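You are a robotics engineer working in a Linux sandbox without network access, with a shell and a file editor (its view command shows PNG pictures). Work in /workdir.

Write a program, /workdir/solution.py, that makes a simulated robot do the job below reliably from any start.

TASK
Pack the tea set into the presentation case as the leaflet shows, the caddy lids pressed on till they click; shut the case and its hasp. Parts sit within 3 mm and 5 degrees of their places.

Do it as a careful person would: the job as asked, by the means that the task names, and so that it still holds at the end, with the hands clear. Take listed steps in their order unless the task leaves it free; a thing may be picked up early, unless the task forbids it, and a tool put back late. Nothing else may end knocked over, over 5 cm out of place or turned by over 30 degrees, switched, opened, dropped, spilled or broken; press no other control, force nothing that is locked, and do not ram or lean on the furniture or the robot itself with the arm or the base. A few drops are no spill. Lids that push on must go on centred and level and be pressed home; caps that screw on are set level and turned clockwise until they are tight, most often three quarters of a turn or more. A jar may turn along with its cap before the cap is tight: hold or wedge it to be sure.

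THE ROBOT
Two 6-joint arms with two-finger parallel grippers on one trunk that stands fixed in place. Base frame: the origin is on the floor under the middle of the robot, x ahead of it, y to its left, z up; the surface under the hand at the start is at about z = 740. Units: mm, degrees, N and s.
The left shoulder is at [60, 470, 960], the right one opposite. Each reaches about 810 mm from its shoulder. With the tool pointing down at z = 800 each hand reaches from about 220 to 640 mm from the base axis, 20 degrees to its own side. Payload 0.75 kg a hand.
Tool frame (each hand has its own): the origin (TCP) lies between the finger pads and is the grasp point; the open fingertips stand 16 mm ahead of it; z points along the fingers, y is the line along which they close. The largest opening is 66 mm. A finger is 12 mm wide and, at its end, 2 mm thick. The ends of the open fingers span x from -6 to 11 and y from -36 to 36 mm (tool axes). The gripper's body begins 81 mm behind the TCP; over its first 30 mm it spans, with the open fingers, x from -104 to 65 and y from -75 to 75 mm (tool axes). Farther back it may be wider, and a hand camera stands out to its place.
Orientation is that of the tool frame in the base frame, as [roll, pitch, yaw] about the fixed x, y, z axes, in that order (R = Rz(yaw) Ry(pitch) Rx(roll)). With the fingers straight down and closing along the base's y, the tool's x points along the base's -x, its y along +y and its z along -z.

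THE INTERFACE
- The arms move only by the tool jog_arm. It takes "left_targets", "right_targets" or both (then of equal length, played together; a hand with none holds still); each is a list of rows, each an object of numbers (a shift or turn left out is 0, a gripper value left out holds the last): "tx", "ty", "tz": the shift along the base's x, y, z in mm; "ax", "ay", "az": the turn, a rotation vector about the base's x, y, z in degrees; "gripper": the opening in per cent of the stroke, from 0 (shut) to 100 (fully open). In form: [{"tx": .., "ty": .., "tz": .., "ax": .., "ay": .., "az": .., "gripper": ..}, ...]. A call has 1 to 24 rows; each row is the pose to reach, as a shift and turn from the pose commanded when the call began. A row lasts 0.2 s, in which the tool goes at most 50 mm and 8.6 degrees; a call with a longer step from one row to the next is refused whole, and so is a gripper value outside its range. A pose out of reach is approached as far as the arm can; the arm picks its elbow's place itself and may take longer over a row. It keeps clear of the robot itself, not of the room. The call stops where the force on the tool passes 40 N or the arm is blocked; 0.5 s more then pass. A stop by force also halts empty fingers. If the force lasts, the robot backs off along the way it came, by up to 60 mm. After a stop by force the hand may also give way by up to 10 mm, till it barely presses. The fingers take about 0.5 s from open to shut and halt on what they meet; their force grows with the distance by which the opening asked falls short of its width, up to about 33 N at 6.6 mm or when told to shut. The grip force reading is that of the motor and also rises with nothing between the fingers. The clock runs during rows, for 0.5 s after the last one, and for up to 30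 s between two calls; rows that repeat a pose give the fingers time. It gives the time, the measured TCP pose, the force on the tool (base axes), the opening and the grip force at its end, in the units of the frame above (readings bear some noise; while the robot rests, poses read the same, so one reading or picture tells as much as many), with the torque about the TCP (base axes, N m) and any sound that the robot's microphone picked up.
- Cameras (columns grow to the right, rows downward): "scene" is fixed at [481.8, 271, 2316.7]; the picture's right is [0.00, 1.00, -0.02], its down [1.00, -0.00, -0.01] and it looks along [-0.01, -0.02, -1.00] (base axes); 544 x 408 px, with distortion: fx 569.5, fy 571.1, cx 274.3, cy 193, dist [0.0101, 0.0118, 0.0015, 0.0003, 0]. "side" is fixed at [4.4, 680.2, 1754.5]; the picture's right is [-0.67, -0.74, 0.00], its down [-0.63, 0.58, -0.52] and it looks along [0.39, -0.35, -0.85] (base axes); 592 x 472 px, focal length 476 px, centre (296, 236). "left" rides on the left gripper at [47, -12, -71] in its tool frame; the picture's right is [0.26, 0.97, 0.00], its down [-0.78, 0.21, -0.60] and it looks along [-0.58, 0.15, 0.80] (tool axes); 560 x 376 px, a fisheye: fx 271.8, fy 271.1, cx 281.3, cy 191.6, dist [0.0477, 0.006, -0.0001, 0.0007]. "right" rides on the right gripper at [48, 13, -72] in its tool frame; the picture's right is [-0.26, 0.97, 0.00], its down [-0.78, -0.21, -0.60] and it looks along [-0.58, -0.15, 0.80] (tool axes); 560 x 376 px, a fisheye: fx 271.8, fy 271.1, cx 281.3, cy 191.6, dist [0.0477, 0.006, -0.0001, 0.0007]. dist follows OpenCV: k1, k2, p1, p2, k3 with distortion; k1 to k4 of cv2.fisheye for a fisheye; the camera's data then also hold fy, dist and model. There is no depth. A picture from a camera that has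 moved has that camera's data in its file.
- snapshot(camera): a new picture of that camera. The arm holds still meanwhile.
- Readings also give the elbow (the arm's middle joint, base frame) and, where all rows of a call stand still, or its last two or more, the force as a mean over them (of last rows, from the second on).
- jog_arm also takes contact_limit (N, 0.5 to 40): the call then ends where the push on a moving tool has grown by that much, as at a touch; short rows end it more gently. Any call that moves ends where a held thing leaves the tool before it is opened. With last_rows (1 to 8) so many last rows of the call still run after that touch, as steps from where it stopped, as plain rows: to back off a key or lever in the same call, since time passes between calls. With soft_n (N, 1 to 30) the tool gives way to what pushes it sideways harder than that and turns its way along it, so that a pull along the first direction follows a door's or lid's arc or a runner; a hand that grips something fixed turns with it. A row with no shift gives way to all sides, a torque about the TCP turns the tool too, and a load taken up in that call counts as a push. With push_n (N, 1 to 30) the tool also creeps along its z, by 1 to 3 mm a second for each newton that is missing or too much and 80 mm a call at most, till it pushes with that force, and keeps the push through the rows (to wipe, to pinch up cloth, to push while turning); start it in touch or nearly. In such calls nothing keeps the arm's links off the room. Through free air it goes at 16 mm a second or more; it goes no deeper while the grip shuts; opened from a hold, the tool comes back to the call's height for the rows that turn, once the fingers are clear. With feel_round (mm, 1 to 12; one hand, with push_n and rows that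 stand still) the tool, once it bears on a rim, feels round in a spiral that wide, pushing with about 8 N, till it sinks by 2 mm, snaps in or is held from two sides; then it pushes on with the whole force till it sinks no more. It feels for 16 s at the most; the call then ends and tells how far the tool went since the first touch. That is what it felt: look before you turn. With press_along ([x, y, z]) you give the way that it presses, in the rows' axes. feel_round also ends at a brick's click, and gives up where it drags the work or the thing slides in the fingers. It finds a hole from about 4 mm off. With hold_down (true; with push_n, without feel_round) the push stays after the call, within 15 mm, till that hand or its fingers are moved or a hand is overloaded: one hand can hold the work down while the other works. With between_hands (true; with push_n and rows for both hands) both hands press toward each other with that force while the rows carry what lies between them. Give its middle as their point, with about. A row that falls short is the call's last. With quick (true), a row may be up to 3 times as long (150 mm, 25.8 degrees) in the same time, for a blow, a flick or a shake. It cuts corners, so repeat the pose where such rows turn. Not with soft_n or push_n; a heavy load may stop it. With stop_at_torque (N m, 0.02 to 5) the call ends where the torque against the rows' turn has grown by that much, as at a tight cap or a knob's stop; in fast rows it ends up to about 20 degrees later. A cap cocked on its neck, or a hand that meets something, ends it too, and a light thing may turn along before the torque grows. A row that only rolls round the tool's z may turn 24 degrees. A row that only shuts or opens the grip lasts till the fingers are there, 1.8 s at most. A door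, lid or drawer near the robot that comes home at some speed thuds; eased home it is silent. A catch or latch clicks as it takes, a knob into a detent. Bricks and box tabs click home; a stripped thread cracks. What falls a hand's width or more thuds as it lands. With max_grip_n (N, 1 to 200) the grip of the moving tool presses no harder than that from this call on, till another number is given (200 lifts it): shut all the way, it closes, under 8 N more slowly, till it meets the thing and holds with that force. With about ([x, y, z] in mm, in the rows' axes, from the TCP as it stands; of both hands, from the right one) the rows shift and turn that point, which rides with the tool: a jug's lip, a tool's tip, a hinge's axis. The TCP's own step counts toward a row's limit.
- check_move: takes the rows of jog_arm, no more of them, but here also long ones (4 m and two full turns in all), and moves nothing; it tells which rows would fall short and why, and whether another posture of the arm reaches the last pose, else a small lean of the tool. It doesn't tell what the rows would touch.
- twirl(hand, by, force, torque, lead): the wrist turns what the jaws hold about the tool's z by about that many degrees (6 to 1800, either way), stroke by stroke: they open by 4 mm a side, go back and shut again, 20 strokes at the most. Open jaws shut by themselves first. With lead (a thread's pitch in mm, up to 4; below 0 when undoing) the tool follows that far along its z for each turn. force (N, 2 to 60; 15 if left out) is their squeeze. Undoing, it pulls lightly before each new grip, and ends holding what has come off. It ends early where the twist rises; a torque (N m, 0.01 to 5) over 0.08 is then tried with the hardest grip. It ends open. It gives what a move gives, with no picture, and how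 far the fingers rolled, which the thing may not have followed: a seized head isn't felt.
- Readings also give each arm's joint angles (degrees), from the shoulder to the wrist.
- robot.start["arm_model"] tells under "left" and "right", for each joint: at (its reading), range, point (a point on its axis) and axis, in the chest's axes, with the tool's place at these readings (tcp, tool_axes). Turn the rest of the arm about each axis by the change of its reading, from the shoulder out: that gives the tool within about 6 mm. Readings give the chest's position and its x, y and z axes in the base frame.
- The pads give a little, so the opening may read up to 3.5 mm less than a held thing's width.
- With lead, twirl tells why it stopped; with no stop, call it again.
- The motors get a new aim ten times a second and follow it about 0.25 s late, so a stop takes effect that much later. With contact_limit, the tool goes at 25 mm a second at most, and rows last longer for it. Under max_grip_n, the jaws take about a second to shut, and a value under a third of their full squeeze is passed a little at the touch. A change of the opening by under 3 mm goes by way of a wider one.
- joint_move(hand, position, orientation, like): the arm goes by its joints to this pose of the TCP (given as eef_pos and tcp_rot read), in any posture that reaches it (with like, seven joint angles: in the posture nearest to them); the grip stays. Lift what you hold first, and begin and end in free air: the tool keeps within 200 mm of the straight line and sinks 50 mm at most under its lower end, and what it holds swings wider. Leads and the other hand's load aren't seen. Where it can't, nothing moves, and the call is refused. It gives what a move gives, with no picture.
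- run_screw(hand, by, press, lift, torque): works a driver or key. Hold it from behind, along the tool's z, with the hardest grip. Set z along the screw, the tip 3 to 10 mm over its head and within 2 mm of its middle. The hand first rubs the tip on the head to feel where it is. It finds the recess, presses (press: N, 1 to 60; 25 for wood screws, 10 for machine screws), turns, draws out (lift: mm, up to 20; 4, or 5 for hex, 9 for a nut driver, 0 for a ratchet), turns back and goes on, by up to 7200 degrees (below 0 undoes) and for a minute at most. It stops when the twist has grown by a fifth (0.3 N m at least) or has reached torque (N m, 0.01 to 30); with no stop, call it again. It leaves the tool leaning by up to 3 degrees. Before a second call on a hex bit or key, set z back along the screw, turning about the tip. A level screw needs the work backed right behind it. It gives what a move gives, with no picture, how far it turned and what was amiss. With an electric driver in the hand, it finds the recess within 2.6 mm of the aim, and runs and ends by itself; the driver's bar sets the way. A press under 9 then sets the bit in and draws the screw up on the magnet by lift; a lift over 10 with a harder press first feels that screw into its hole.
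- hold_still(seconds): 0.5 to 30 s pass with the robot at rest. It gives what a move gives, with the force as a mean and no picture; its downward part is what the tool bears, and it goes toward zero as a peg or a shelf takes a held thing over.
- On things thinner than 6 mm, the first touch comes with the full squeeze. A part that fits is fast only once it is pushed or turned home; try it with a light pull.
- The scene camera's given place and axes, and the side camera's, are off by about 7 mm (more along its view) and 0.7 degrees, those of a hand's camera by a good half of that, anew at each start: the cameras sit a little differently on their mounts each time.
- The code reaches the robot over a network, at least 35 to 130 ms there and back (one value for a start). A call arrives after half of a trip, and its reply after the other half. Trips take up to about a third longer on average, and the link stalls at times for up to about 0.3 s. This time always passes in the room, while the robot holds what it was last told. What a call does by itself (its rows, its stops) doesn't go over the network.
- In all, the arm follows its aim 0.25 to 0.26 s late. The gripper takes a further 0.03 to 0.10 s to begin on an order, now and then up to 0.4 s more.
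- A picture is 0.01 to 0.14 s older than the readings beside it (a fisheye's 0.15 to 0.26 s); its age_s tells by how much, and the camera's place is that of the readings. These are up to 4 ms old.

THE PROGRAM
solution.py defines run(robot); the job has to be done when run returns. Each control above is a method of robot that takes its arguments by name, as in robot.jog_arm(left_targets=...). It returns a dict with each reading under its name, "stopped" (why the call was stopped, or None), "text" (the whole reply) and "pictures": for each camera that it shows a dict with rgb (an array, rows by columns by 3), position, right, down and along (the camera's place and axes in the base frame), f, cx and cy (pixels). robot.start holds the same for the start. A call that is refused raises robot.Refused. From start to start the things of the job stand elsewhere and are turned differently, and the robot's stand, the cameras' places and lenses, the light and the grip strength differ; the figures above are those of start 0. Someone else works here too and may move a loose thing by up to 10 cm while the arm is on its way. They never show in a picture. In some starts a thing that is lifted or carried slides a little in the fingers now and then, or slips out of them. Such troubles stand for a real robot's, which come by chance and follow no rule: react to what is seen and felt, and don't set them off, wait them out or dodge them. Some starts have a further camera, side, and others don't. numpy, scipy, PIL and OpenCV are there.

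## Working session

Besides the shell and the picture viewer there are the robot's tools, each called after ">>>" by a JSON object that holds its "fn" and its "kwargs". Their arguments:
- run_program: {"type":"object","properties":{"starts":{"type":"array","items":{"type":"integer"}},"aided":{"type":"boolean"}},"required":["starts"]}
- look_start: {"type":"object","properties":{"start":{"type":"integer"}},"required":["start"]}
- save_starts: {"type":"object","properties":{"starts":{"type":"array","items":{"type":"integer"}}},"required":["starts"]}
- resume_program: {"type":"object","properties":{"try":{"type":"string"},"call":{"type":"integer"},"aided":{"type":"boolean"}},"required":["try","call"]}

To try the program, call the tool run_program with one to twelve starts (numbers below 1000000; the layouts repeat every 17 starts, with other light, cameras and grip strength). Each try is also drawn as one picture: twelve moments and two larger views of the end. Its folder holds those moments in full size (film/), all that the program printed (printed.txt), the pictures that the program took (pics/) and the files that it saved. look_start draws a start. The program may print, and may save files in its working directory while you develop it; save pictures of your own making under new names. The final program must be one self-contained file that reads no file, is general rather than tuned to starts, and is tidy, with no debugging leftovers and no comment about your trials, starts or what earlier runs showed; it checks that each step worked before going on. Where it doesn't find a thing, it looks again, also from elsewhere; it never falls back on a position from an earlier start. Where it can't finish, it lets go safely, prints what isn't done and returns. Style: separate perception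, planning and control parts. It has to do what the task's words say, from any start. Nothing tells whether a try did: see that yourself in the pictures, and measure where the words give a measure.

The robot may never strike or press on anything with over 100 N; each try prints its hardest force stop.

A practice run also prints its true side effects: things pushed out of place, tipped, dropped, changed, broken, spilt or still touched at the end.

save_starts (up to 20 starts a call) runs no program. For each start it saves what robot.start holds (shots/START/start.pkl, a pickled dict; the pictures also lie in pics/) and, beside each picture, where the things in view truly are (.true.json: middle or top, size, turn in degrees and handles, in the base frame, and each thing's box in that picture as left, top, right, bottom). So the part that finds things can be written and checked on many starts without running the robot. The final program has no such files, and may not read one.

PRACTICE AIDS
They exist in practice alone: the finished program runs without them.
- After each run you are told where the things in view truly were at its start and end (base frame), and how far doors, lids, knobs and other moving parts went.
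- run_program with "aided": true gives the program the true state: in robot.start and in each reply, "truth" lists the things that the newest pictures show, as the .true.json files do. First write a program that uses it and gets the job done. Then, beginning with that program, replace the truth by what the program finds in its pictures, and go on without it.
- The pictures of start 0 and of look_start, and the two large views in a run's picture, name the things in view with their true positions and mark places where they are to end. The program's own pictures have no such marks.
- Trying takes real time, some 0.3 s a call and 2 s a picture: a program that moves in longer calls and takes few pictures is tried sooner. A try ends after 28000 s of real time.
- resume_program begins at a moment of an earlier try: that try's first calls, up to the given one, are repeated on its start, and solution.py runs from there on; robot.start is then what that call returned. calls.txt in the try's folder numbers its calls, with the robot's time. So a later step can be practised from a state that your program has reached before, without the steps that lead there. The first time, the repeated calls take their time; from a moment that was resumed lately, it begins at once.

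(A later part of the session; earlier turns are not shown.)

```bash
cd /workdir && cat src/e_turned.py src/h_eyes.py
```

```text
# ======================================================================
# Shapes: the parts of the tea set. A part's frame lies in the middle of its foot, z along its axis.
# ======================================================================

CHINA, STEEL, WOOD, KNOB = bits(GREY), bits(GREY, DARK), bits(BROWN), bits(NAVY, CLOTH)
RED_PAINT, GREEN_PAINT = bits(RED, RUST), bits(GREEN, OLIVE)


class Turned:
    """A round part.

    profile: (radius, height, materials from there up) of its outside; rings: (radius, height, change of colour, kind)
    of further edges; tilts: how it can come to rest; grip: (height, depth in the fingers) at which it is held.
    """
    round = True

    def __init__(self, name, profile, rings, tilts, grip):
        self.name, self.rings, self.tilts, self.grip = name, rings, tilts, grip
        self.profile = np.array([row[:2] for row in profile], float)
        self.skins = np.array([row[2] for row in profile])
        self.radius, self.height = self.profile.max(0)
        self.foot = self.profile[0, 0]
        self.width = 2 * float(self.radius_at(grip[0]))
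        self.middle = vec(0, 0, self.height / 2)
        a = (np.arange(36) + 0.5) * 2 * np.pi / 36
        self.radial = np.c_[np.cos(a), np.sin(a), 0 * a]
        self.body = (self.profile[:, None, :1] * self.radial[::2] + self.profile[:, None, 1:] * UP).reshape(-1, 3)
        self.hulls = [self.body]

    def radius_at(self, heights):
        return np.interp(heights, self.profile[:, 1], self.profile[:, 0], left=0.0, right=0.0)

    def distance(self, points):
        h = points[..., 2]
        side = np.hypot(points[..., 0], points[..., 1]) - np.interp(h, self.profile[:, 1], self.profile[:, 0])
        end = np.maximum(-h, h - self.height)
        return np.hypot(np.maximum(side, 0), np.maximum(end, 0)) + np.minimum(np.maximum(side, end), 0)

    def pierced(self, eye, points, front_only):
        """Whether the lines of sight to the points run through the part."""
        d = unit(points - eye)
        level = (self.profile[:, 1] - points[:, 2:]) / np.where(np.abs(d[:, 2:]) < 1e-3, 1e-3, d[:, 2:])
        nearest = -np.sum(points[:, :2] * d[:, :2], 1) / (np.sum(d[:, :2] ** 2, 1) + 1e-9)
        t = np.c_[level, nearest[:, None] * vec(0.15, 0.5, 1.0)]
        q = points[:, None] + t[..., None] * d[:, None]
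        limit = np.c_[np.broadcast_to(self.profile[:, 0], level.shape), self.radius_at(q[:, -3:, 2])]
        inside = np.hypot(q[..., 0], q[..., 1]) < limit - 0.06
        return np.any(inside & (t < -0.3) if front_only else inside, 1)

    def silhouette(self, eye):
        r, h = self.profile.T
        count = len(self.radial)
        radial = np.tile(self.radial, (len(r), 1))
        points = np.repeat(r, count)[:, None] * radial + np.repeat(h, count)[:, None] * UP
        pieces = [Edges(points, np.c_[-radial[:, 1], radial[:, 0], radial[:, 2]], radial, ANY_CHANGE,
                        np.repeat(self.skins | np.roll(self.skins, 1) * (h > 0), count))]
        away, toward = math.hypot(eye[0], eye[1]) + 1e-6, math.atan2(eye[1], eye[0])
        for k in np.flatnonzero(np.diff(h) > 2.5):
            cosine = (r[k] + (eye[2] - h[k]) * (r[k + 1] - r[k]) / (h[k + 1] - h[k])) / away
            for sign in (1, -1) if abs(cosine) < 1 else ():
                out = bearing(math.degrees(toward + sign * math.acos(cosine)))
                a, b = r[k] * out + h[k] * UP, r[k + 1] * out + h[k + 1] * UP
                seen = math.sqrt(max(norm(b - a) ** 2 - float((b - a) @ unit(a - eye)) ** 2, 0.0))
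                if seen > 2.1:
                    pieces.append(Edges.line(a, b, out, ANY_CHANGE, round(seen / 4), self.skins[k]))
        edges = Edges.join(pieces)
        edges = edges[~self.pierced(eye, edges.point, False)]
        outward = unit(np.cross(edges.tangent, edges.point - eye))
        from_axis = edges.point - UP * np.clip(edges.point[:, 2:], 1.0, self.height - 1.0)
        sign = np.sign(np.sum(outward * from_axis, 1))
        return Edges(edges.point, edges.tangent, outward * sign[:, None], ANY_CHANGE, edges.inside)

    def outline(self, eye):
        pieces = [self.silhouette(eye)]
        for radius, height, change, kind in self.rings:
            ring = Edges.circle(height * UP, radius, change, 28)
            if kind == 'mouth':
                opening = ring.point + (eye - ring.point) * (self.height - height) / max(eye[2] - height, 1e-3)
                clear = np.hypot(opening[:, 0], opening[:, 1]) < self.profile[-1, 0] - 1.5
                pieces.append(ring[clear & (eye[2] > height + 15)])
            elif kind == 'knob':
                pieces.append(ball_edges(eye, height * UP, radius, change))
            else:
                facing = np.sum(ring.outward * unit(eye - ring.point), 1) > 0.25
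                keep = facing & ~self.pierced(eye, ring.point, True) & ((eye[2] > height + 15) | (kind == 'band'))
                pieces.append(Edges(ring.point, ring.tangent, -UP, change)[keep])
        return Edges.join(pieces)


def ball_edges(eye, centre, radius, change):
    """The outline of a ball on a lid, as far as the lid does not hide it."""
    edges = Edges.circle(np.zeros(3), radius, change, 12).placed(pose(centre, turn_onto(UP, unit(eye - centre))))
    return edges[(edges.point[:, 2] > centre[2] - 0.6 * radius) & (eye[2] > centre[2])]


class Teapot(Turned):
    """A round body with a spout toward -x and a handle toward +x; these are (x, height, radius) along their middles."""
    round = False
    TUBES = (np.array([(-32, 19.5, 5.4), (-41, 23, 5.0), (-46, 33, 4.3), (-49, 41, 3.9), (-55, 46.5, 3.6)]),
             np.array([(29, 38.5, 3.2), (38, 40, 3.2), (46, 35, 3.2), (48.6, 27, 3.2), (46, 19, 3.2), (39, 15, 3.2),
                       (32, 14, 3.2)]))
    TUBE_BOX = (vec(-58.0, -5.5, 11.0), vec(52.0, 5.5, 49.0))

    def __init__(self, *args):
        super().__init__(*args)
        self.hulls = [self.body, box_points(*self.TUBE_BOX)]

    def distance(self, points):
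        return np.minimum(super().distance(points), box_distance(points, *self.TUBE_BOX))

    def outline(self, eye):
        pieces = []
        for tube in self.TUBES:
            knots = np.insert(tube, 1, 0.0, 1)
            samples = np.concatenate([knots[:-1] + t * np.diff(knots, axis=0) for t in (0.25, 0.75)])
            along = np.tile(unit(np.diff(knots[:, :3], axis=0)), (2, 1))
            across = unit(np.cross(along, samples[:, :3] - eye))
            pieces += [Edges(samples[:, :3] + side * samples[:, 3:], along, side, ANY_CHANGE, CHINA)
                       for side in (across, -across)]
        tubes = Edges.join(pieces)
        return Edges.join([super().outline(eye), tubes[~self.pierced(eye, tubes.point, False)]])


class Scoop:
    """A trough along x, open at both ends."""
    name, round, tilts, grip = 'scoop', False, (0,), (7.0, 12.0)
    half_length, radius, inner, height, foot = 55.0, 12.8, 10.3, 10.0, 6.0
    width, middle = 2 * radius, vec(0, 0, height / 2)

    def __init__(self):
        self.box = vec(-self.half_length, -self.radius, 0.0), vec(self.half_length, self.radius, self.height)
        self.body = box_points(*self.box, 6)
        self.hulls = [self.body]

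    def distance(self, points):
        return box_distance(points, *self.box)

    def outline(self, eye):
        pieces = []
        for sign in (1, -1):
            for y, change in ((self.radius, -BRIGHTER), (self.inner, BRIGHTER)):
                end = vec(self.half_length - 3, sign * y, self.height)
                pieces.append(Edges.line(end * vec(-1, 1, 1), end, vec(0, sign, 0), change, 16))
            end = vec(sign * self.half_length, self.foot, 2.0)
            pieces.append(Edges.line(end * vec(1, -1, 1), end, vec(sign, 0, 0), ANY_CHANGE, 6))
        return Edges.join(pieces)


def caddy(name, paint, change):
    return Turned(name, [(20.8, 0, paint), (21.0, 44, paint), (19.5, 44.1, STEEL), (19.3, 56.5, STEEL), (18.2, 58, STEEL)],
                  [(18.4, 58, -BRIGHTER, 'rim'), (21.0, 43.2, change, 'band')], (0, 90, 180), (37.0, 8.0))


def caddy_lid(name, paint):
    return Turned(name, [(21.2, 0, paint), (21.4, 13.1, paint), (20.7, 14, paint)],
                  [(21.0, 13.6, -BRIGHTER, 'rim')], (0,), (7.5, 11.0))


TEAPOT = Teapot('teapot', [(r, h, CHINA) for r, h in ((20, 0), (26.7, 7), (29.8, 14), (30, 22), (30, 30), (28.9, 38),
                                                       (23, 44), (23, 50))],
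                [(19.5, 50, BRIGHTER, 'mouth'), (23, 50, -BRIGHTER, 'rim')], (0,), (32.0, 12.0))
PITCHER = Turned('pitcher', [(r, h, CHINA) for r, h in ((17.7, 0), (17.7, 3), (25.6, 10.9), (25.8, 49), (25.8, 50))],
                 [(22.8, 50, BRIGHTER, 'mouth'), (25.9, 49.6, -BRIGHTER, 'rim')], (0, 90, 180), (38.0, 8.0))
INFUSER = Turned('infuser', [(r, h, STEEL) for r, h in ((16, 0), (17, 31), (22.8, 31.1), (23, 33))],
                 [(15.7, 33, BRIGHTER, 'mouth'), (23, 33, -BRIGHTER, 'rim')], (0, 78, 180), (32.0, 11.0))
SIEVE = Turned('sieve', [(r, h, CHINA) for r, h in ((18, 0), (21.5, 7), (27.2, 12), (28.1, 18), (28, 19))],
               [(25.4, 19, BRIGHTER, 'mouth'), (28, 18.6, -BRIGHTER, 'rim')], (0, 180), (16.0, 9.0))
POT_LID = Turned('teapot lid', [(14, 0, CHINA), (14, 7, CHINA), (22.7, 7.1, CHINA), (23.1, 8.9, CHINA),
                                (5, 14, KNOB), (6.5, 19.5, KNOB), (4.5, 23.5, KNOB)],
                 [(6.0, 19.0, -BLUER, 'knob')], (0, 38), (19.5, 12.0))
RED_CADDY, GREEN_CADDY = caddy('red caddy', RED_PAINT, REDDER), caddy('green caddy', GREEN_PAINT, vec(-0.6, 1, -0.4))
RED_LID, GREEN_LID = caddy_lid('red lid', RED_PAINT), caddy_lid('green lid', GREEN_PAINT)
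SAUCER = Turned('saucer', [(27.6, 0, WOOD), (28.1, 13.2, WOOD), (27.9, 13.8, WOOD)],
                [(14.5, 4.8, ANY_CHANGE, 'mouth'), (28, 13.5, -BRIGHTER, 'rim')], (0,), (10.0, 12.0))
CUP = Turned('cup', [(r, h, CHINA) for r, h in ((12.3, 0), (12.3, 3), (16.5, 7.1), (20.8, 14), (22.9, 23), (25, 33.5),
                                                (24.9, 34))],
             [(22.6, 34, BRIGHTER, 'mouth'), (25, 33.6, -BRIGHTER, 'rim')], (0, 63, 180), (32.5, 7.0))
SCOOP = Scoop()

TEA_SET = {TEAPOT: 1, PITCHER: 1, INFUSER: 1, SIEVE: 1, POT_LID: 1, RED_CADDY: 1, GREEN_CADDY: 1, RED_LID: 1,
           GREEN_LID: 1, SAUCER: 4, CUP: 4, SCOOP: 1}


class Part:
    """One thing of the set, at a pose."""

    def __init__(self, shape, T):
        self.shape, self.T = shape, T

    @property
    def middle(self):
        return apply(self.T, self.shape.middle)

    @property
    def tilt(self):
        return angle_between(self.T[:3, 2], UP)

    def hulls(self):
        return [apply(self.T, hull) for hull in self.shape.hulls]

# ======================================================================
# Perception: taking pictures, and keeping the calibration up to date with each
# ======================================================================

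def cube_grid(reach, step):
    axis = np.arange(-reach, reach + 1e-6, step)
    return np.stack(np.meshgrid(axis, axis, axis), -1).reshape(-1, 3)


def paint(mask, view, polygon, steps=6):
    corners = np.concatenate([np.linspace(a, b, steps, endpoint=False)
                              for a, b in zip(polygon, np.roll(polygon, -1, 0))])
    cv2.fillPoly(mask, [np.round(np.clip(view.project(corners), -2000, 2000)).astype(np.int32)], 1)


def paint_hull(mask, view, points):
    pixels = view.project(points[apply(view.to_camera, points)[:, 2] > 5.0])
    if len(pixels) > 2:
        cv2.fillConvexPoly(mask, cv2.convexHull(np.round(np.clip(pixels, -2000, 2000)).astype(np.int32)), 1)


def grown(mask, pixels):
    return cv2.dilate(mask, np.ones((2 * pixels + 1,) * 2, np.uint8))


def finger_mask(view, tool, gap):
    mask = np.zeros_like(view.hidden)
    for sign in (1, -1):
        paint(mask, view, apply(tool, on_finger(FINGER_SILHOUETTE, sign, gap)))
    return grown(mask, 3)


def camera_seat(view, gap):
    """Where a hand's camera sits in the tool's frame, from a view of the fingers that is placed in that frame."""
    shifts = cube_grid(15.0, 1.5)
    edges = finger_outline(gap)[::2]
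    brightness = view.image @ np.float32(BRIGHTER)
    pixels, normals = view.project(edges.point + shifts[:, None]), view.trace(edges)[1]
    outer, inner = sample(brightness, pixels + 4 * normals), sample(brightness, pixels - 4 * normals)
    merit = np.mean(np.clip(np.log((outer + 10) / (inner + 10)), -0.5, 0.7) - np.clip(inner - 60, 0, 40) / 60, 1)
    fits = []
    for _ in range(4):
        shift = shifts[merit.argmax()]
        merit[np.linalg.norm(shifts - shift, axis=1) < 4] = -np.inf
        fits.append(refine(lambda eye: finger_outline(gap), [(view, view.hidden)], pose(shift),
                           spread(4, 4, 4, 0.05, 0.05, 0.05), (6, 4, 3, 2), pose()))
    return view.eye - max(fits, key=lambda fit: fit.agreeing).T[:3, 3]


def rough_turn(view, landmarks):
    """The turn of the camera, about its own axes, that best lays the landmarks on their materials."""
    probes = []
    for name, T in landmarks.items():
        eye = apply(inverse(T), view.eye)
        if name == 'case':
            edges = case_outline(eye)
            edges = edges[edges.change[:, 2] > 0.5]
            sides = [(-8.0, LINING, True), (14.0, LINING, False)]
        else:
            edges = board_outline(eye)
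            sides = [(-10.0, BOARD, True), (10.0, TABLE, True)]
        probes += [(p, label, there) for offset, label, there in sides
                   for p in apply(T, edges.point + offset * edges.outward)]
    points, labels, there = map(np.array, zip(*probes))
    turns = cube_grid(10.0, 2.0)
    pixels = view.lens.project(apply(view.to_camera, points) @ Rotation.from_rotvec(turns, degrees=True).as_matrix())
    seen = sample(np.where(view.hidden > 0, DARK, view.labels).astype(np.uint8), pixels, DARK, cv2.INTER_NEAREST)
    votes = np.where((seen == labels) == there, 1, -1) * among(seen, (TABLE, BOARD, LINING, NAVY))
    return turns[votes.sum(1).argmax()]
```

```bash
cd /workdir && cat src/f_layout.py src/g_calibration.py src/j_eyes.py
```

```text
# ======================================================================
# Perception: the table, the boards and the case in the overhead picture
# ======================================================================

class Chart:
    """A grid on a level plane over the table."""
    low, cell, shape = vec(120.0, -1000.0), 4.0, (230, 500)

    def __init__(self, view, height):
        self.view, self.height = view, height
        self.points = self.point(np.moveaxis(np.indices(self.shape), 0, -1))
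        self.labels = sample(view.labels, view.project(self.points), GREY, cv2.INTER_NEAREST)

    def point(self, index):
        xy = self.low + self.cell * np.asarray(index)
        return np.concatenate([xy, np.full(xy.shape[:-1] + (1,), self.height)], -1)

    def stencil(self, centre, size, shapes):
        """Paints convex shapes, given as (points, label), as they would show in a square of the chart."""
        canvas = np.full((2 * size + 1,) * 2, TABLE, np.uint8)
        eye = self.view.eye
        for points, label in shapes:
            flat = eye + (points - eye) * ((self.height - eye[2]) / (points[:, 2] - eye[2]))[:, None]
            cells = np.round((flat - centre)[:, 1::-1] / self.cell + size).astype(np.int32)
            cv2.fillConvexPoly(canvas, cv2.convexHull(cells), int(label))
        return canvas

    def search(self, near, reach, yaws, size, shapes, worth):
        """The pose near a point at which the shapes agree best; worth[painted label] scores each seen label."""
        reach = int(reach / self.cell)
        index = np.round((near[:2] - self.low) / self.cell).astype(int)
        centre = self.point(index)
        margin = size + reach
        seen = np.pad(self.labels, margin, constant_values=GREY)[
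            index[0]:index[0] + 2 * margin + 1, index[1]:index[1] + 2 * margin + 1]
        gain = {label: np.float32([scores.get(k, 0.0) for k in range(CLOTH + 1)])[seen]
                for label, scores in worth.items()}
        best = (-np.inf, None)
        for yaw in yaws:
            T = pose([centre[0], centre[1], TABLE_Z], turn_z(yaw))
            painted = self.stencil(centre, size, shapes(T))
            total = sum(cv2.matchTemplate(gain[label], np.float32(painted == label), cv2.TM_CCORR) for label in gain)
            shift = np.array(np.unravel_index(total.argmax(), total.shape)) - reach
            if total.max() > best[0]:
                best = (total.max(), shifted(T, np.r_[shift * self.cell, 0.0]))
        return best[1], best[0] * self.cell ** 2

    def densest(self, mask, width):
        density = cv2.GaussianBlur(np.float32(mask), (0, 0), width / self.cell)
        return self.point(np.unravel_index(density.argmax(), self.shape))


def spot_case(view, lid_angle):
    """The open case's rough pose in an overhead view, or None."""
    chart = Chart(view, TABLE_Z + INSERT_TOP)

    def shapes(T):
        lid = T @ lid_pose(lid_angle)
        painted = [(apply(T, box_points(*CASE_BOX)), NAVY),
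                   (apply(T, box_points(vec(*-CASE_INNER, INSERT_TOP), vec(*CASE_INNER, INSERT_TOP))), LINING),
                   (apply(lid, box_points(*LID_BOX)), NAVY)]
        if apply(inverse(lid), view.eye)[2] < CASE_TOP:
            painted.append((apply(lid, box_points(vec(*-CASE_INNER, CASE_TOP), vec(*CASE_INNER, CASE_TOP))), BAMBOO))
        return painted

    outside = {TABLE: -1.0, BOARD: -0.5}
    worth = {NAVY: {NAVY: 1.0, LINING: -1.0, **outside}, LINING: {LINING: 1.0, NAVY: -1.0, **outside},
             BAMBOO: {LINING: 0.5, NAVY: 0.5, **outside}}
    near = chart.densest(cv2.erode(np.uint8(among(chart.labels, (LINING, NAVY))), np.ones((5, 5))), 90.0)
    T, score = chart.search(near, 160.0, np.arange(0, 360, 8), 85, shapes, worth)
    T, score = chart.search(T[:3, 3], 24.0, heading(T[:3, 0]) + np.arange(-7, 8), 85, shapes, worth)
    return T if score > 25000 else None


def spot_boards(view):
    """Rough poses of the wooden boards in an overhead view, the left one first."""
    chart = Chart(view, TABLE_Z + BOARD_THICK)
    corners = box_points(vec(*-BOARD_HALF, BOARD_THICK), vec(*BOARD_HALF, BOARD_THICK))
    wood = cv2.erode(np.uint8(chart.labels == BOARD), np.ones((5, 5)))
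    boards = []
    for _ in range(2):
        near, yaws = chart.densest(wood, 80.0), np.arange(-40, 41, 4)
        for reach in (100.0, 16.0):
            T, score = chart.search(near, reach, yaws, 60, lambda T: [(apply(T, corners), BOARD)],
                                    {BOARD: {BOARD: 1.0, TABLE: -2.0}})
            near, yaws = T[:3, 3], heading(T[:3, 0]) + np.arange(-3, 3.1, 0.5)
        wood[np.all(np.abs(apply(inverse(T), chart.points)[..., :2]) < BOARD_HALF + 60, -1)] = 0
        if score > 15000:
            boards.append(T)
    return sorted(boards, key=lambda T: -T[1, 3])


def spot_leaflet(view):
    """The corners of the largest bright, grey patch on the table in an overhead view, or None."""
    chart = Chart(view, TABLE_Z)
    brightness = sample(view.image @ np.float32(BRIGHTER), view.project(chart.points))
    table = np.median(brightness[chart.labels == TABLE])
    paper = np.uint8((chart.labels == GREY) & (brightness > 1.35 * table) & (chart.points[..., 0] > 550))
    paper = cv2.morphologyEx(cv2.morphologyEx(paper, cv2.MORPH_CLOSE, np.ones((3, 3))), cv2.MORPH_OPEN, np.ones((3, 3)))
    contours = cv2.findContours(paper, cv2.RETR_EXTERNAL, cv2.CHAIN_APPROX_SIMPLE)[0]
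    hulls = [cv2.convexHull(contour) for contour in contours]
    hulls = [hull for hull in hulls if cv2.contourArea(hull) * chart.cell ** 2 > 25000]
    if not hulls:
        return None
    return chart.point(cv2.approxPolyDP(max(hulls, key=cv2.contourArea), 2.0, True)[:, 0, ::-1])

# ======================================================================
# Perception: a Kalman filter on the arms' errors, the cameras' mounts and the fixed landmarks
# ======================================================================

def small_poses(steps):
    """Poses of an array of shifts and rotation vectors."""
    T = np.zeros(steps.shape[:-1] + (4, 4))
    T[..., :3, :3] = Rotation.from_rotvec(steps[..., 3:].reshape(-1, 3), degrees=True).as_matrix().reshape(
        steps.shape[:-1] + (3, 3))
    T[..., :3, 3] = steps[..., :3]
    T[..., 3, 3] = 1.0
    return T


class Calibration:
    """Knows where the tools and cameras truly are, and the poses of the case and the boards."""

    JOINT_ERROR = [2.0, 2.0, 2.0, 3.0, 3.0, 3.0]
    SLACK = vec(0.15, 0.15, 0.15, 0.2, 0.2, 0.2)
    SLACK_TRAVEL = 25.0

    def __init__(self, start, linkages):
        self.linkages = linkages
        self.blocks, self.x, self.P = {}, np.zeros(0), np.zeros((0, 0))
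        self.base, self.last_angles = {}, {}
        for side in SIDES:
            self.base[side] = inverse(read_pose(start, side)) @ camera_pose(start['pictures'][side])
            self.last_angles[side] = linkages[side].angles(start)
            self._add((side, 'joints'), self.JOINT_ERROR)
            self._add((side, 'sag'), [0.5, 0.5, 0.5, 0.5])
            self._add((side, 'stand'), [1.0, 1.0, 3.0, 0.1, 0.1, 0.1])
            self._add((side, 'slack'), self.SLACK)
            self._add((side, 'mount'), [3.5, 3.5, 3.5, 0.3, 0.3, 0.3])
        self.base['scene'] = camera_pose(start['pictures']['scene'])
        self._add(('scene', 'mount'), [6.0, 6.0, 12.0, 0.6, 0.6, 0.6])

    def _add(self, name, sigmas):
        n, m = len(self.x), len(sigmas)
        self.blocks[name] = slice(n, n + m)
        self.x = np.r_[self.x, np.zeros(m)]
        self.P = np.pad(self.P, (0, m))
        self.P[n:, n:] = np.diag(np.square(sigmas))

    def _part(self, name, x=None):
        return (self.x if x is None else x)[..., self.blocks[name]]

    def loosen(self, name, sigmas):
        block = self.blocks[name]
        self.P[block, block] += np.diag(np.square(sigmas))

    def set_landmark(self, name, T, sigmas=(25.0, 25.0, 5.0)):
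        if name not in self.blocks:
            self._add(name, sigmas)
        block = self.blocks[name]
        self.x[block] = T[0, 3], T[1, 3], heading(T[:3, 0])
        self.P[block], self.P[:, block] = 0.0, 0.0
        self.loosen(name, sigmas)

    def landmark(self, name, x=None):
        v = self._part(name, x)
        zero = np.zeros(v.shape[:-1] + (1,))
        return small_poses(np.concatenate([v[..., :2], zero + TABLE_Z, zero, zero, v[..., 2:]], -1))

    def joint_errors(self, side, angles, x=None):
        linkage = self.linkages[side]
        elbow, wrist, fore, T = linkage.frames(angles)
        across = spin(2, angles[..., 0])[..., 1]
        hand = np.cross(T[..., :3, 2], -UP)
        forearm = np.cross(fore[..., 2], -UP) + 0.4 * hand
        upper = np.cross(unit(elbow - linkage.shoulder), -UP) + 0.7 * forearm
        loads = np.stack([np.sum(upper * across, -1), np.sum(forearm * across, -1),
                          np.sum(hand * fore[..., 2], -1), np.sum(hand * fore[..., 1], -1)], -1)
        errors = self._part((side, 'joints'), x) + self._part((side, 'slack'), x) + 0 * angles
        errors[..., 1:5] += self._part((side, 'sag'), x) * loads
        return errors

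    def stand(self, side, x=None):
        shoulder = pose(self.linkages[side].shoulder)
        return shoulder @ small_poses(self._part((side, 'stand'), x)) @ inverse(shoulder)

    def tool(self, side, angles, x=None):
        """The tool's true pose at the angles that the motors read."""
        return self.stand(side, x) @ self.linkages[side].tool(angles + self.joint_errors(side, angles, x))

    def angles_for(self, side, T):
        """The angles that the motors have to read for the tool to be at T, and the reach to spare."""
        true, spare = self.linkages[side].solve(inverse(self.stand(side)) @ T)
        return true - self.joint_errors(side, true - self._part((side, 'joints'))), spare

    def mount(self, name, x=None):
        return self.base[name] @ small_poses(self._part((name, 'mount'), x))

    def seat_camera(self, side, position):
        self.x[self.blocks[side, 'mount']][:3] = apply(inverse(self.base[side]), position)

    def travel(self, side, angles):
        """The part of a joint's error that the model leaves out is forgotten as the arm moves."""
        keep = math.exp(-norm(angles - self.last_angles[side]) / self.SLACK_TRAVEL) * 0.9
        block = self.blocks[side, 'slack']
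        self.x[block] *= keep
        self.P[block] *= keep
        self.P[:, block] *= keep
        self.loosen((side, 'slack'), self.SLACK * math.sqrt(1 - keep ** 2))
        self.last_angles[side] = angles

    def _twists(self, place):
        """How a pose, given as a function of the state, shifts at the origin and turns with each state entry."""
        step = 1e-3
        T = place(np.vstack([self.x, self.x + step * np.eye(len(self.x))]))
        D = (T[1:] - T[0]) @ inverse(T[0]) / step
        return np.c_[D[:, :3, 3], D[:, 2, 1], D[:, 0, 2], D[:, 1, 0]].T

    def doubt(self, view, camera, place, points):
        """The largest standard deviation, in pixels, of where the points show."""
        twists = self._twists(place) - self._twists(camera)
        shifts = twists[:3].T[:, None] + np.cross(twists[3:].T[:, None], points)
        J = (view.project(points + 1e-3 * shifts) - view.project(points)) / 1e-3
        return math.sqrt(np.einsum('ipc,ij,jpc->p', J, self.P, J, optimize=True).max())

    def explain_turn(self, camera, rotvec):
        """The likeliest state in which the camera is turned by so much."""
        J = self._twists(camera)[3:]
        return self.x + self.P @ J.T @ np.linalg.solve(J @ self.P @ J.T, np.radians(rotvec))

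    def observe(self, view, camera, shapes, reaches, guess=None):
        """Updates the state from the edges in a view; gives how many of each shape's edges agree, and show.

        camera and each shape's place are functions of the state; shapes are (outline, place, hidden pixels).
        """
        prior, precision = self.x.copy(), np.linalg.inv(self.P)
        if guess is not None:
            self.x = guess
        camera_twists = self._twists(camera)
        twists = [self._twists(place) - camera_twists for _, place, _ in shapes]
        view.place(camera(self.x))
        for reach in reaches:
            width = max(0.45, 0.22 * reach)
            found = []
            for outline, place, hidden in shapes:
                T = place(self.x)
                edges = outline(apply(inverse(T), view.eye))
                found.append((edges.point, view.match(edges.placed(T), reach, hidden)))
            for _ in range(3):
                information, pull, counts = precision.copy(), precision @ (prior - self.x), []
                for (_, place, _), (points, matches), twist in zip(shapes, found, twists):
                    A, b, agreeing = matches.normal_equations(view, apply(place(self.x), points), np.zeros(3), width)
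                    information += twist.T @ A @ twist
                    pull += twist.T @ b
                    counts.append((agreeing, matches.visible.sum()))
                self.x = self.x + np.linalg.solve(information, pull)
                view.place(camera(self.x))
        self.P = np.linalg.inv(information)
        self.P = (self.P + self.P.T) / 2
        return counts


class Eyes:
    """Takes pictures, and places their cameras by the edges of the case and the boards."""

    def __init__(self, robot, world):
        self.robot, self.world, self.calibration = robot, world, world.calibration
        pictures = robot.start['pictures']
        self.gains = {camera: white_balance(pictures[camera]) for camera in ('scene',) + SIDES}
        self.blank = {side: self._seat(side, pictures[side], robot.start[side + '_finger_gap']) for side in SIDES}

    def _seat(self, side, picture, gap):
        """Finds the camera's place on the hand; gives a view that knows how far each pixel is from being hidden."""
        calibration = self.calibration
        view = View(picture, calibration.mount(side))
        calibration.seat_camera(side, camera_seat(view, gap))
        calibration.observe(view, lambda x: calibration.mount(side, x),
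                            [(lambda eye: finger_outline(gap), lambda x: small_poses(0 * x[..., :6]), view.hidden)], (2, 2))
        free = np.pad(1 - (view.hidden | finger_mask(view, pose(), FULL_GAP)), 1)
        view.inset = cv2.distanceTransform(free, cv2.DIST_L2, 3)[1:-1, 1:-1]
        return view

    def _shapes(self, names, hidden):
        return [(case_outline if name == 'case' else board_outline,
                 lambda x, name=name: self.calibration.landmark(name, x), hidden) for name in names]

    def overhead(self, picture=None):
        picture = picture or self.robot.snapshot(camera='scene')['pictures']['scene']
        return View(picture, self.calibration.mount('scene'), self.gains['scene'])

    def find_landmarks(self):
        """Finds the case and the boards afresh from above; gives the view."""
        view = self.overhead()
        if not self.world.survey_from_above(view):
            raise Trouble('the case or a board is not in sight')
        self.calibration.observe(view, lambda x: self.calibration.mount('scene', x),
                                 self._shapes(self.world.landmarks(), view.hidden), (4, 3, 2, 2))
        return view

    def look(self, arm):
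        """A view from the arm's camera."""
        calibration, side = self.calibration, arm.side
        picture = self.robot.snapshot(camera=side)['pictures'][side]
        arm.angles = angles = arm.linkage.solve(camera_pose(picture) @ inverse(calibration.base[side]))[0]

        def camera(x):
            return calibration.tool(side, angles, x) @ calibration.mount(side, x)

        view = View(picture, camera(calibration.x), self.gains[side])
        view.hidden |= finger_mask(view, arm.pose, arm.gap)
        covered = np.zeros_like(view.hidden)
        for points in self.world.covers():
            paint_hull(covered, view, points)
        covered = grown(covered, 4) | view.hidden
        landmarks = self.world.landmarks()
        names, doubt = [], 0.0
        for name, (outline, place, _) in zip(landmarks, self._shapes(landmarks, covered)):
            points = apply(landmarks[name], outline(apply(inverse(landmarks[name]), view.eye)).point)
            points = points[view.shows(points)]
            if len(points) >= 6:
                names.append(name)
                doubt = max(doubt, calibration.doubt(view, camera, place, points[::4]))
        view.support = {}
        if names:
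            guess = None
            if doubt > 12.0:
                guess = calibration.explain_turn(camera, view.T[:3, :3] @ rough_turn(view, landmarks))
            reaches = [reach for reach in (20, 14, 10, 7) if reach < 3 * doubt] + [5, 3, 2, 2]
            counts = calibration.observe(view, camera, self._shapes(names, covered), reaches, guess)
            view.support = dict(zip(names, counts))
        view.tool, view.case = arm.pose, self.world.case
        return view
```

```bash
cd /workdir && cat src/i_world.py src/k_plan.py
```

```text
# ======================================================================
# Perception: what stands where
# ======================================================================

class Solid:
    """An obstacle: a distance function in the frame T, and points that enclose it."""

    def __init__(self, T, distance, points):
        self.to_own, self.distance = inverse(T), distance
        points = apply(T, points)
        self.low, self.high = points.min(0), points.max(0)


def block(low, high, T=np.eye(4)):
    low, high = vec(*low), vec(*high)
    return Solid(T, lambda points: box_distance(points, low, high), box_points(low, high))


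def leaning_board(corners):
    """The leaflet as an obstacle: it stands on the near side of its outline and leans back."""
    along = np.roll(corners, -1, 0) - corners
    normals = unit(np.cross(along, UP))
    normals *= np.sign(np.sum(normals * (corners - corners.mean(0)), 1))[:, None]
    normals[:, 2] = 0.3 * np.maximum(-normals[:, 0], 0.0)
    offsets = np.sum(normals * corners, 1) + 10.0
    return Solid(pose(), lambda points: np.max(points @ normals.T - offsets, -1),
                 np.vstack([corners - 20.0, corners + vec(20, 20, 320)]))


class World:
    """The case, the boards, the leaflet and the parts, as far as they have been seen."""

    def __init__(self, calibration):
        self.calibration = calibration
        self.board_names, self.leaflet, self.parts = [], None, []
        self.lid_angle = LID_OPEN
        self.middle = None

    @property
    def case(self):
        return self.calibration.landmark('case')

    @property
    def lid(self):
        return self.case @ lid_pose(self.lid_angle)

    @property
    def boards(self):
        return [self.calibration.landmark(name) for name in self.board_names]

    def landmarks(self):
        return {name: self.calibration.landmark(name) for name in ['case'] + self.board_names}

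    def survey_from_above(self, view):
        """Finds the case, the boards and the leaflet afresh in an overhead view."""
        case, boards = spot_case(view, self.lid_angle), spot_boards(view)
        if case is None or len(boards) < 2:
            return False
        self.board_names = ['left board', 'right board']
        for name, T in zip(['case'] + self.board_names, [case] + boards):
            self.calibration.set_landmark(name, T)
        self.leaflet = spot_leaflet(view)
        self.middle = (boards[0][:3, 3] + boards[1][:3, 3]) / 2
        return True

    def in_work_area(self, points):
        offset = points - self.middle
        inside = (offset[..., 0] > -230) & (offset[..., 0] < 400) & (offset[..., 1] > -595) & (offset[..., 1] < 575)
        if self.leaflet is not None:
            inside &= leaning_board(self.leaflet).distance(points) > 0
        return inside

    def over_case(self, points, margin=0.0):
        return np.all(np.abs(apply(inverse(self.case), points)[..., :2]) < CASE_HALF + margin, -1)

    def ground(self, points):
        """The height of what lies under the points: the table, a board or the case's insert."""
        height = np.full(np.shape(points)[:-1], TABLE_Z)
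        for T in self.boards:
            height[np.all(np.abs(apply(inverse(T), points)[..., :2]) < BOARD_HALF, -1)] += BOARD_THICK
        return np.where(self.over_case(points), TABLE_Z + INSERT_TOP, height)

    def dropped(self, shape, T):
        """The pose at which the shape, lowered straight, meets the ground."""
        points = apply(T, shape.body)
        return shifted(T, UP * np.max(self.ground(points) - points[:, 2]))

    def case_hulls(self):
        return [apply(self.case, box_points(*CASE_BOX, 6)), apply(self.lid, box_points(*LID_BOX, 6))]

    def covers(self):
        """Convex things that may hide the landmarks."""
        return [hull for part in self.parts for hull in part.hulls()]

    def furniture(self):
        """The table, the boards, the robot's stand, the wall shelf at the table's right end, and the leaflet."""
        x, y = self.middle[:2]
        solids = [block((x - 225, -1500, 0), (1500, 1500, TABLE_Z)), block((-300, -700, 0), (200, 700, 885)),
                  block((x - 305, -1500, 1240), (1500, y - 690, 2000)),
                  block((x - 200, -1500, 0), (1500, y - 600, TABLE_Z + 35))]
        solids += [Solid(T, board_distance, box_points(vec(*-BOARD_HALF, 0), vec(*BOARD_HALF, BOARD_THICK)))
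                   for T in self.boards]
        return solids + ([] if self.leaflet is None else [leaning_board(self.leaflet)])

    def case_solids(self):
        return [Solid(self.case, case_distance, box_points(*CASE_BOX)),
                Solid(self.lid, lid_distance, np.vstack([box_points(*LID_BOX), box_points(*HASP_BOX)]))]

    def part_solids(self, but=()):
        return [Solid(part.T, part.shape.distance, np.vstack(part.shape.hulls))
                for part in self.parts if part not in but]

    def solids(self, but=()):
        return self.furniture() + self.case_solids() + self.part_solids(but)

    def hidden_at(self, view, point, but=()):
        """The pixels in which something may hide a part at the point."""
        mask = np.zeros_like(view.hidden)
        case, lid = self.case_hulls()
        if not self.over_case(point, 10.0):
            ahead = point + np.linspace(0, 1, 40)[:, None] * (view.eye - point)
            for solid, hull in zip(self.case_solids(), (case, lid)):
                if solid.distance(apply(solid.to_own, ahead)).min() < 30.0 and self.behind(view, point, solid):
                    paint_hull(mask, view, hull)
        sight = unit(point - view.eye)
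        for part in self.parts:
            offset = part.middle - point
            if part not in but and offset @ sight < -5.0 and norm(np.cross(offset, sight)) < 100.0:
                for hull in part.hulls():
                    paint_hull(mask, view, hull)
        return grown(mask, 2) | view.hidden

    @staticmethod
    def behind(view, point, solid):
        """Whether the way from the point to the camera leads toward the solid."""
        here, nearer = solid.distance(apply(solid.to_own, [point, point + 20.0 * unit(view.eye - point)]))
        return nearer < here + 3.0

# ======================================================================
# Planning: room for the arm, routes and viewpoints
# ======================================================================

FULL_GAP = 66.0
FAR = 40.0


class Trouble(Exception):
    """A step did not work out."""


def between(a, b, shift_step, turn_step):
    """Poses on the straight way from a to b, without a."""
    d = difference(b, a)
    count = max(1, math.ceil(max(norm(d[:3]) / shift_step, norm(d[3:]) / turn_step)))
    return [moved(a, d * i / count) for i in range(1, count + 1)]


def room_of(points, radii, solids):
    """For each row of balls, the least distance to the solids, up to FAR."""
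    room = np.full(points.shape[:-1], FAR)
    radii = np.broadcast_to(radii, room.shape)
    reach = FAR + radii.max()
    low, high = points.min(1) - reach, points.max(1) + reach
    for solid in solids:
        near = np.flatnonzero(np.all((low < solid.high) & (high > solid.low), 1))
        if len(near):
            room[near] = np.minimum(room[near], solid.distance(apply(solid.to_own, points[near])) - radii[near])
    return room.min(1)


def arm_room(linkage, poses, balls, solids):
    """The room that the arm, and the balls that ride with its tool, have at each pose; far below 0 out of reach."""
    poses = np.asarray(poses)
    angles, spare = linkage.solve(poses)
    room = np.full(len(poses), -1000.0)
    within = spare > 0
    if within.any():
        elbow, wrist = linkage.frames(angles[within])[:2]
        links = elbow[:, None] + np.linspace(0, 0.85, 6)[:, None] * (wrist - elbow)[:, None]
        hand = balls[:, :3] @ np.swapaxes(poses[within, :3, :3], 1, 2) + poses[within, None, :3, 3]
        room[within] = np.minimum(room_of(links, 45.0, solids), room_of(hand, balls[:, 3], solids))
    return room


def swing(linkage, a, b):
    """Poses from a to b, without a, as the joints turn evenly."""
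    begin, end = linkage.solve(np.array([a, b]))[0]
    count = max(1, math.ceil(max(norm(a[:3, 3] - b[:3, 3]) / 25.0, np.abs(end - begin).max() / 6.0)))
    return list(linkage.tool(np.linspace(begin, end, count + 1)[1:]))


def raised(linkage, T, level, pull):
    """The pose lifted to the level and drawn toward the shoulder, by more where it would be out of reach."""
    inward = -bearing(linkage.azimuth(T[:3, 3]))
    for more in range(0, 200, 15):
        via = shifted(T, UP * max(level - T[2, 3], 0.0) + inward * (pull + more))
        if linkage.solve(via)[1] > 0.5:
            return via
    return T


def plan_route(linkage, start, goal, balls, solids, margin=12.0):
    """The lowest way between two poses that keeps the margin, or as much of it as its ends allow; or None."""
    end_room = arm_room(linkage, [start, goal], balls, solids)
    if end_room[1] < -100:
        return None
    end_room[0] = max(end_room[0], -100)
    lowest = min(start[2, 3], goal[2, 3])
    options = [(lift, pulls) for lift in (0, 20, 45, 70, 100, 140, 190, 250, 310)
               for pulls in ((0, 0), (70, 70), (0, 110), (110, 0), (160, 160))]
    for lift, pulls in sorted(options, key=lambda option: option[0] + 0.6 * sum(option[1])):
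        first, second = (raised(linkage, T, lowest + lift, pull) if lift or pull else T
                         for T, pull in zip((start, goal), pulls))
        legs = [between(start, first, 15.0, 6.0), swing(linkage, first, second), between(second, goal, 15.0, 6.0)]
        poses = np.array([T for leg in legs for T in leg])
        from_ends = np.array([np.linalg.norm(poses[:, :3, 3] - T[:3, 3], axis=1) for T in (start, goal)])
        needed = np.minimum(margin, np.min(end_room[:, None] + 0.15 * from_ends, 0) - 1.0)
        room = arm_room(linkage, poses, balls, solids)
        if end_room[0] <= -100:
            room[from_ends[0] < 20.0] = FAR
        if np.all(room > np.maximum(needed, -50.0)):
            return [first] * (2 if first is not start else 0) + legs[1] + [second, goal] * (second is not goal)
    return None


def crosses_box(T, box, eyes, points):
    """For each eye and point, whether the line between them runs through the box."""
    a, b = apply(inverse(T), eyes)[:, None], apply(inverse(T), points)[None]
    d = b - a + 1e-9
    first, second = (box[0] - a) / d, (box[1] - a) / d
    enter, leave = np.minimum(first, second).max(-1), np.maximum(first, second).min(-1)
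    return (enter < leave) & (leave > 0) & (enter < 1)


def sight_quality(world, blank, cameras, points):
    """How well each camera pose shows each point (0 to 1); blank is a view that tells which pixels are hidden."""
    eyes = cameras[:, :3, 3]
    offsets = points - eyes[:, None]
    distance = np.linalg.norm(offsets, axis=-1)
    free = sample(blank.inset, blank.lens.project(offsets @ cameras[:, :3, :3]), 0.0)
    quality = np.clip(free * distance / blank.lens.f[0] / 35.0, 0, 1) * np.clip(330.0 / distance, 0, 1) ** 2
    quality *= np.clip((-offsets[..., 2] / distance - 0.5) / 0.2, 0, 1)
    quality[crosses_box(world.lid, LID_BOX, eyes, points)] = 0.0
    quality[crosses_box(world.case, CASE_BOX, eyes, points) & ~world.over_case(points)] = 0.0
    return quality


def viewpoints(linkage, heights):
    """Poses of the tool from which its camera looks down at the table."""
    poses = [pose(linkage.shoulder * vec(1, 1, 0) + distance * bearing(azimuth) + height * UP,
                  tool_axes(azimuth, lean, roll))
             for distance, lean in ((240, -8), (310, 0), (380, 0), (450, 0), (520, 5), (590, 15))
             for azimuth in range(-75, 76, 10) for height in heights for roll in (0, -55, 55)]
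    return np.array([T for T in poses if T[0, 3] > 220])
```

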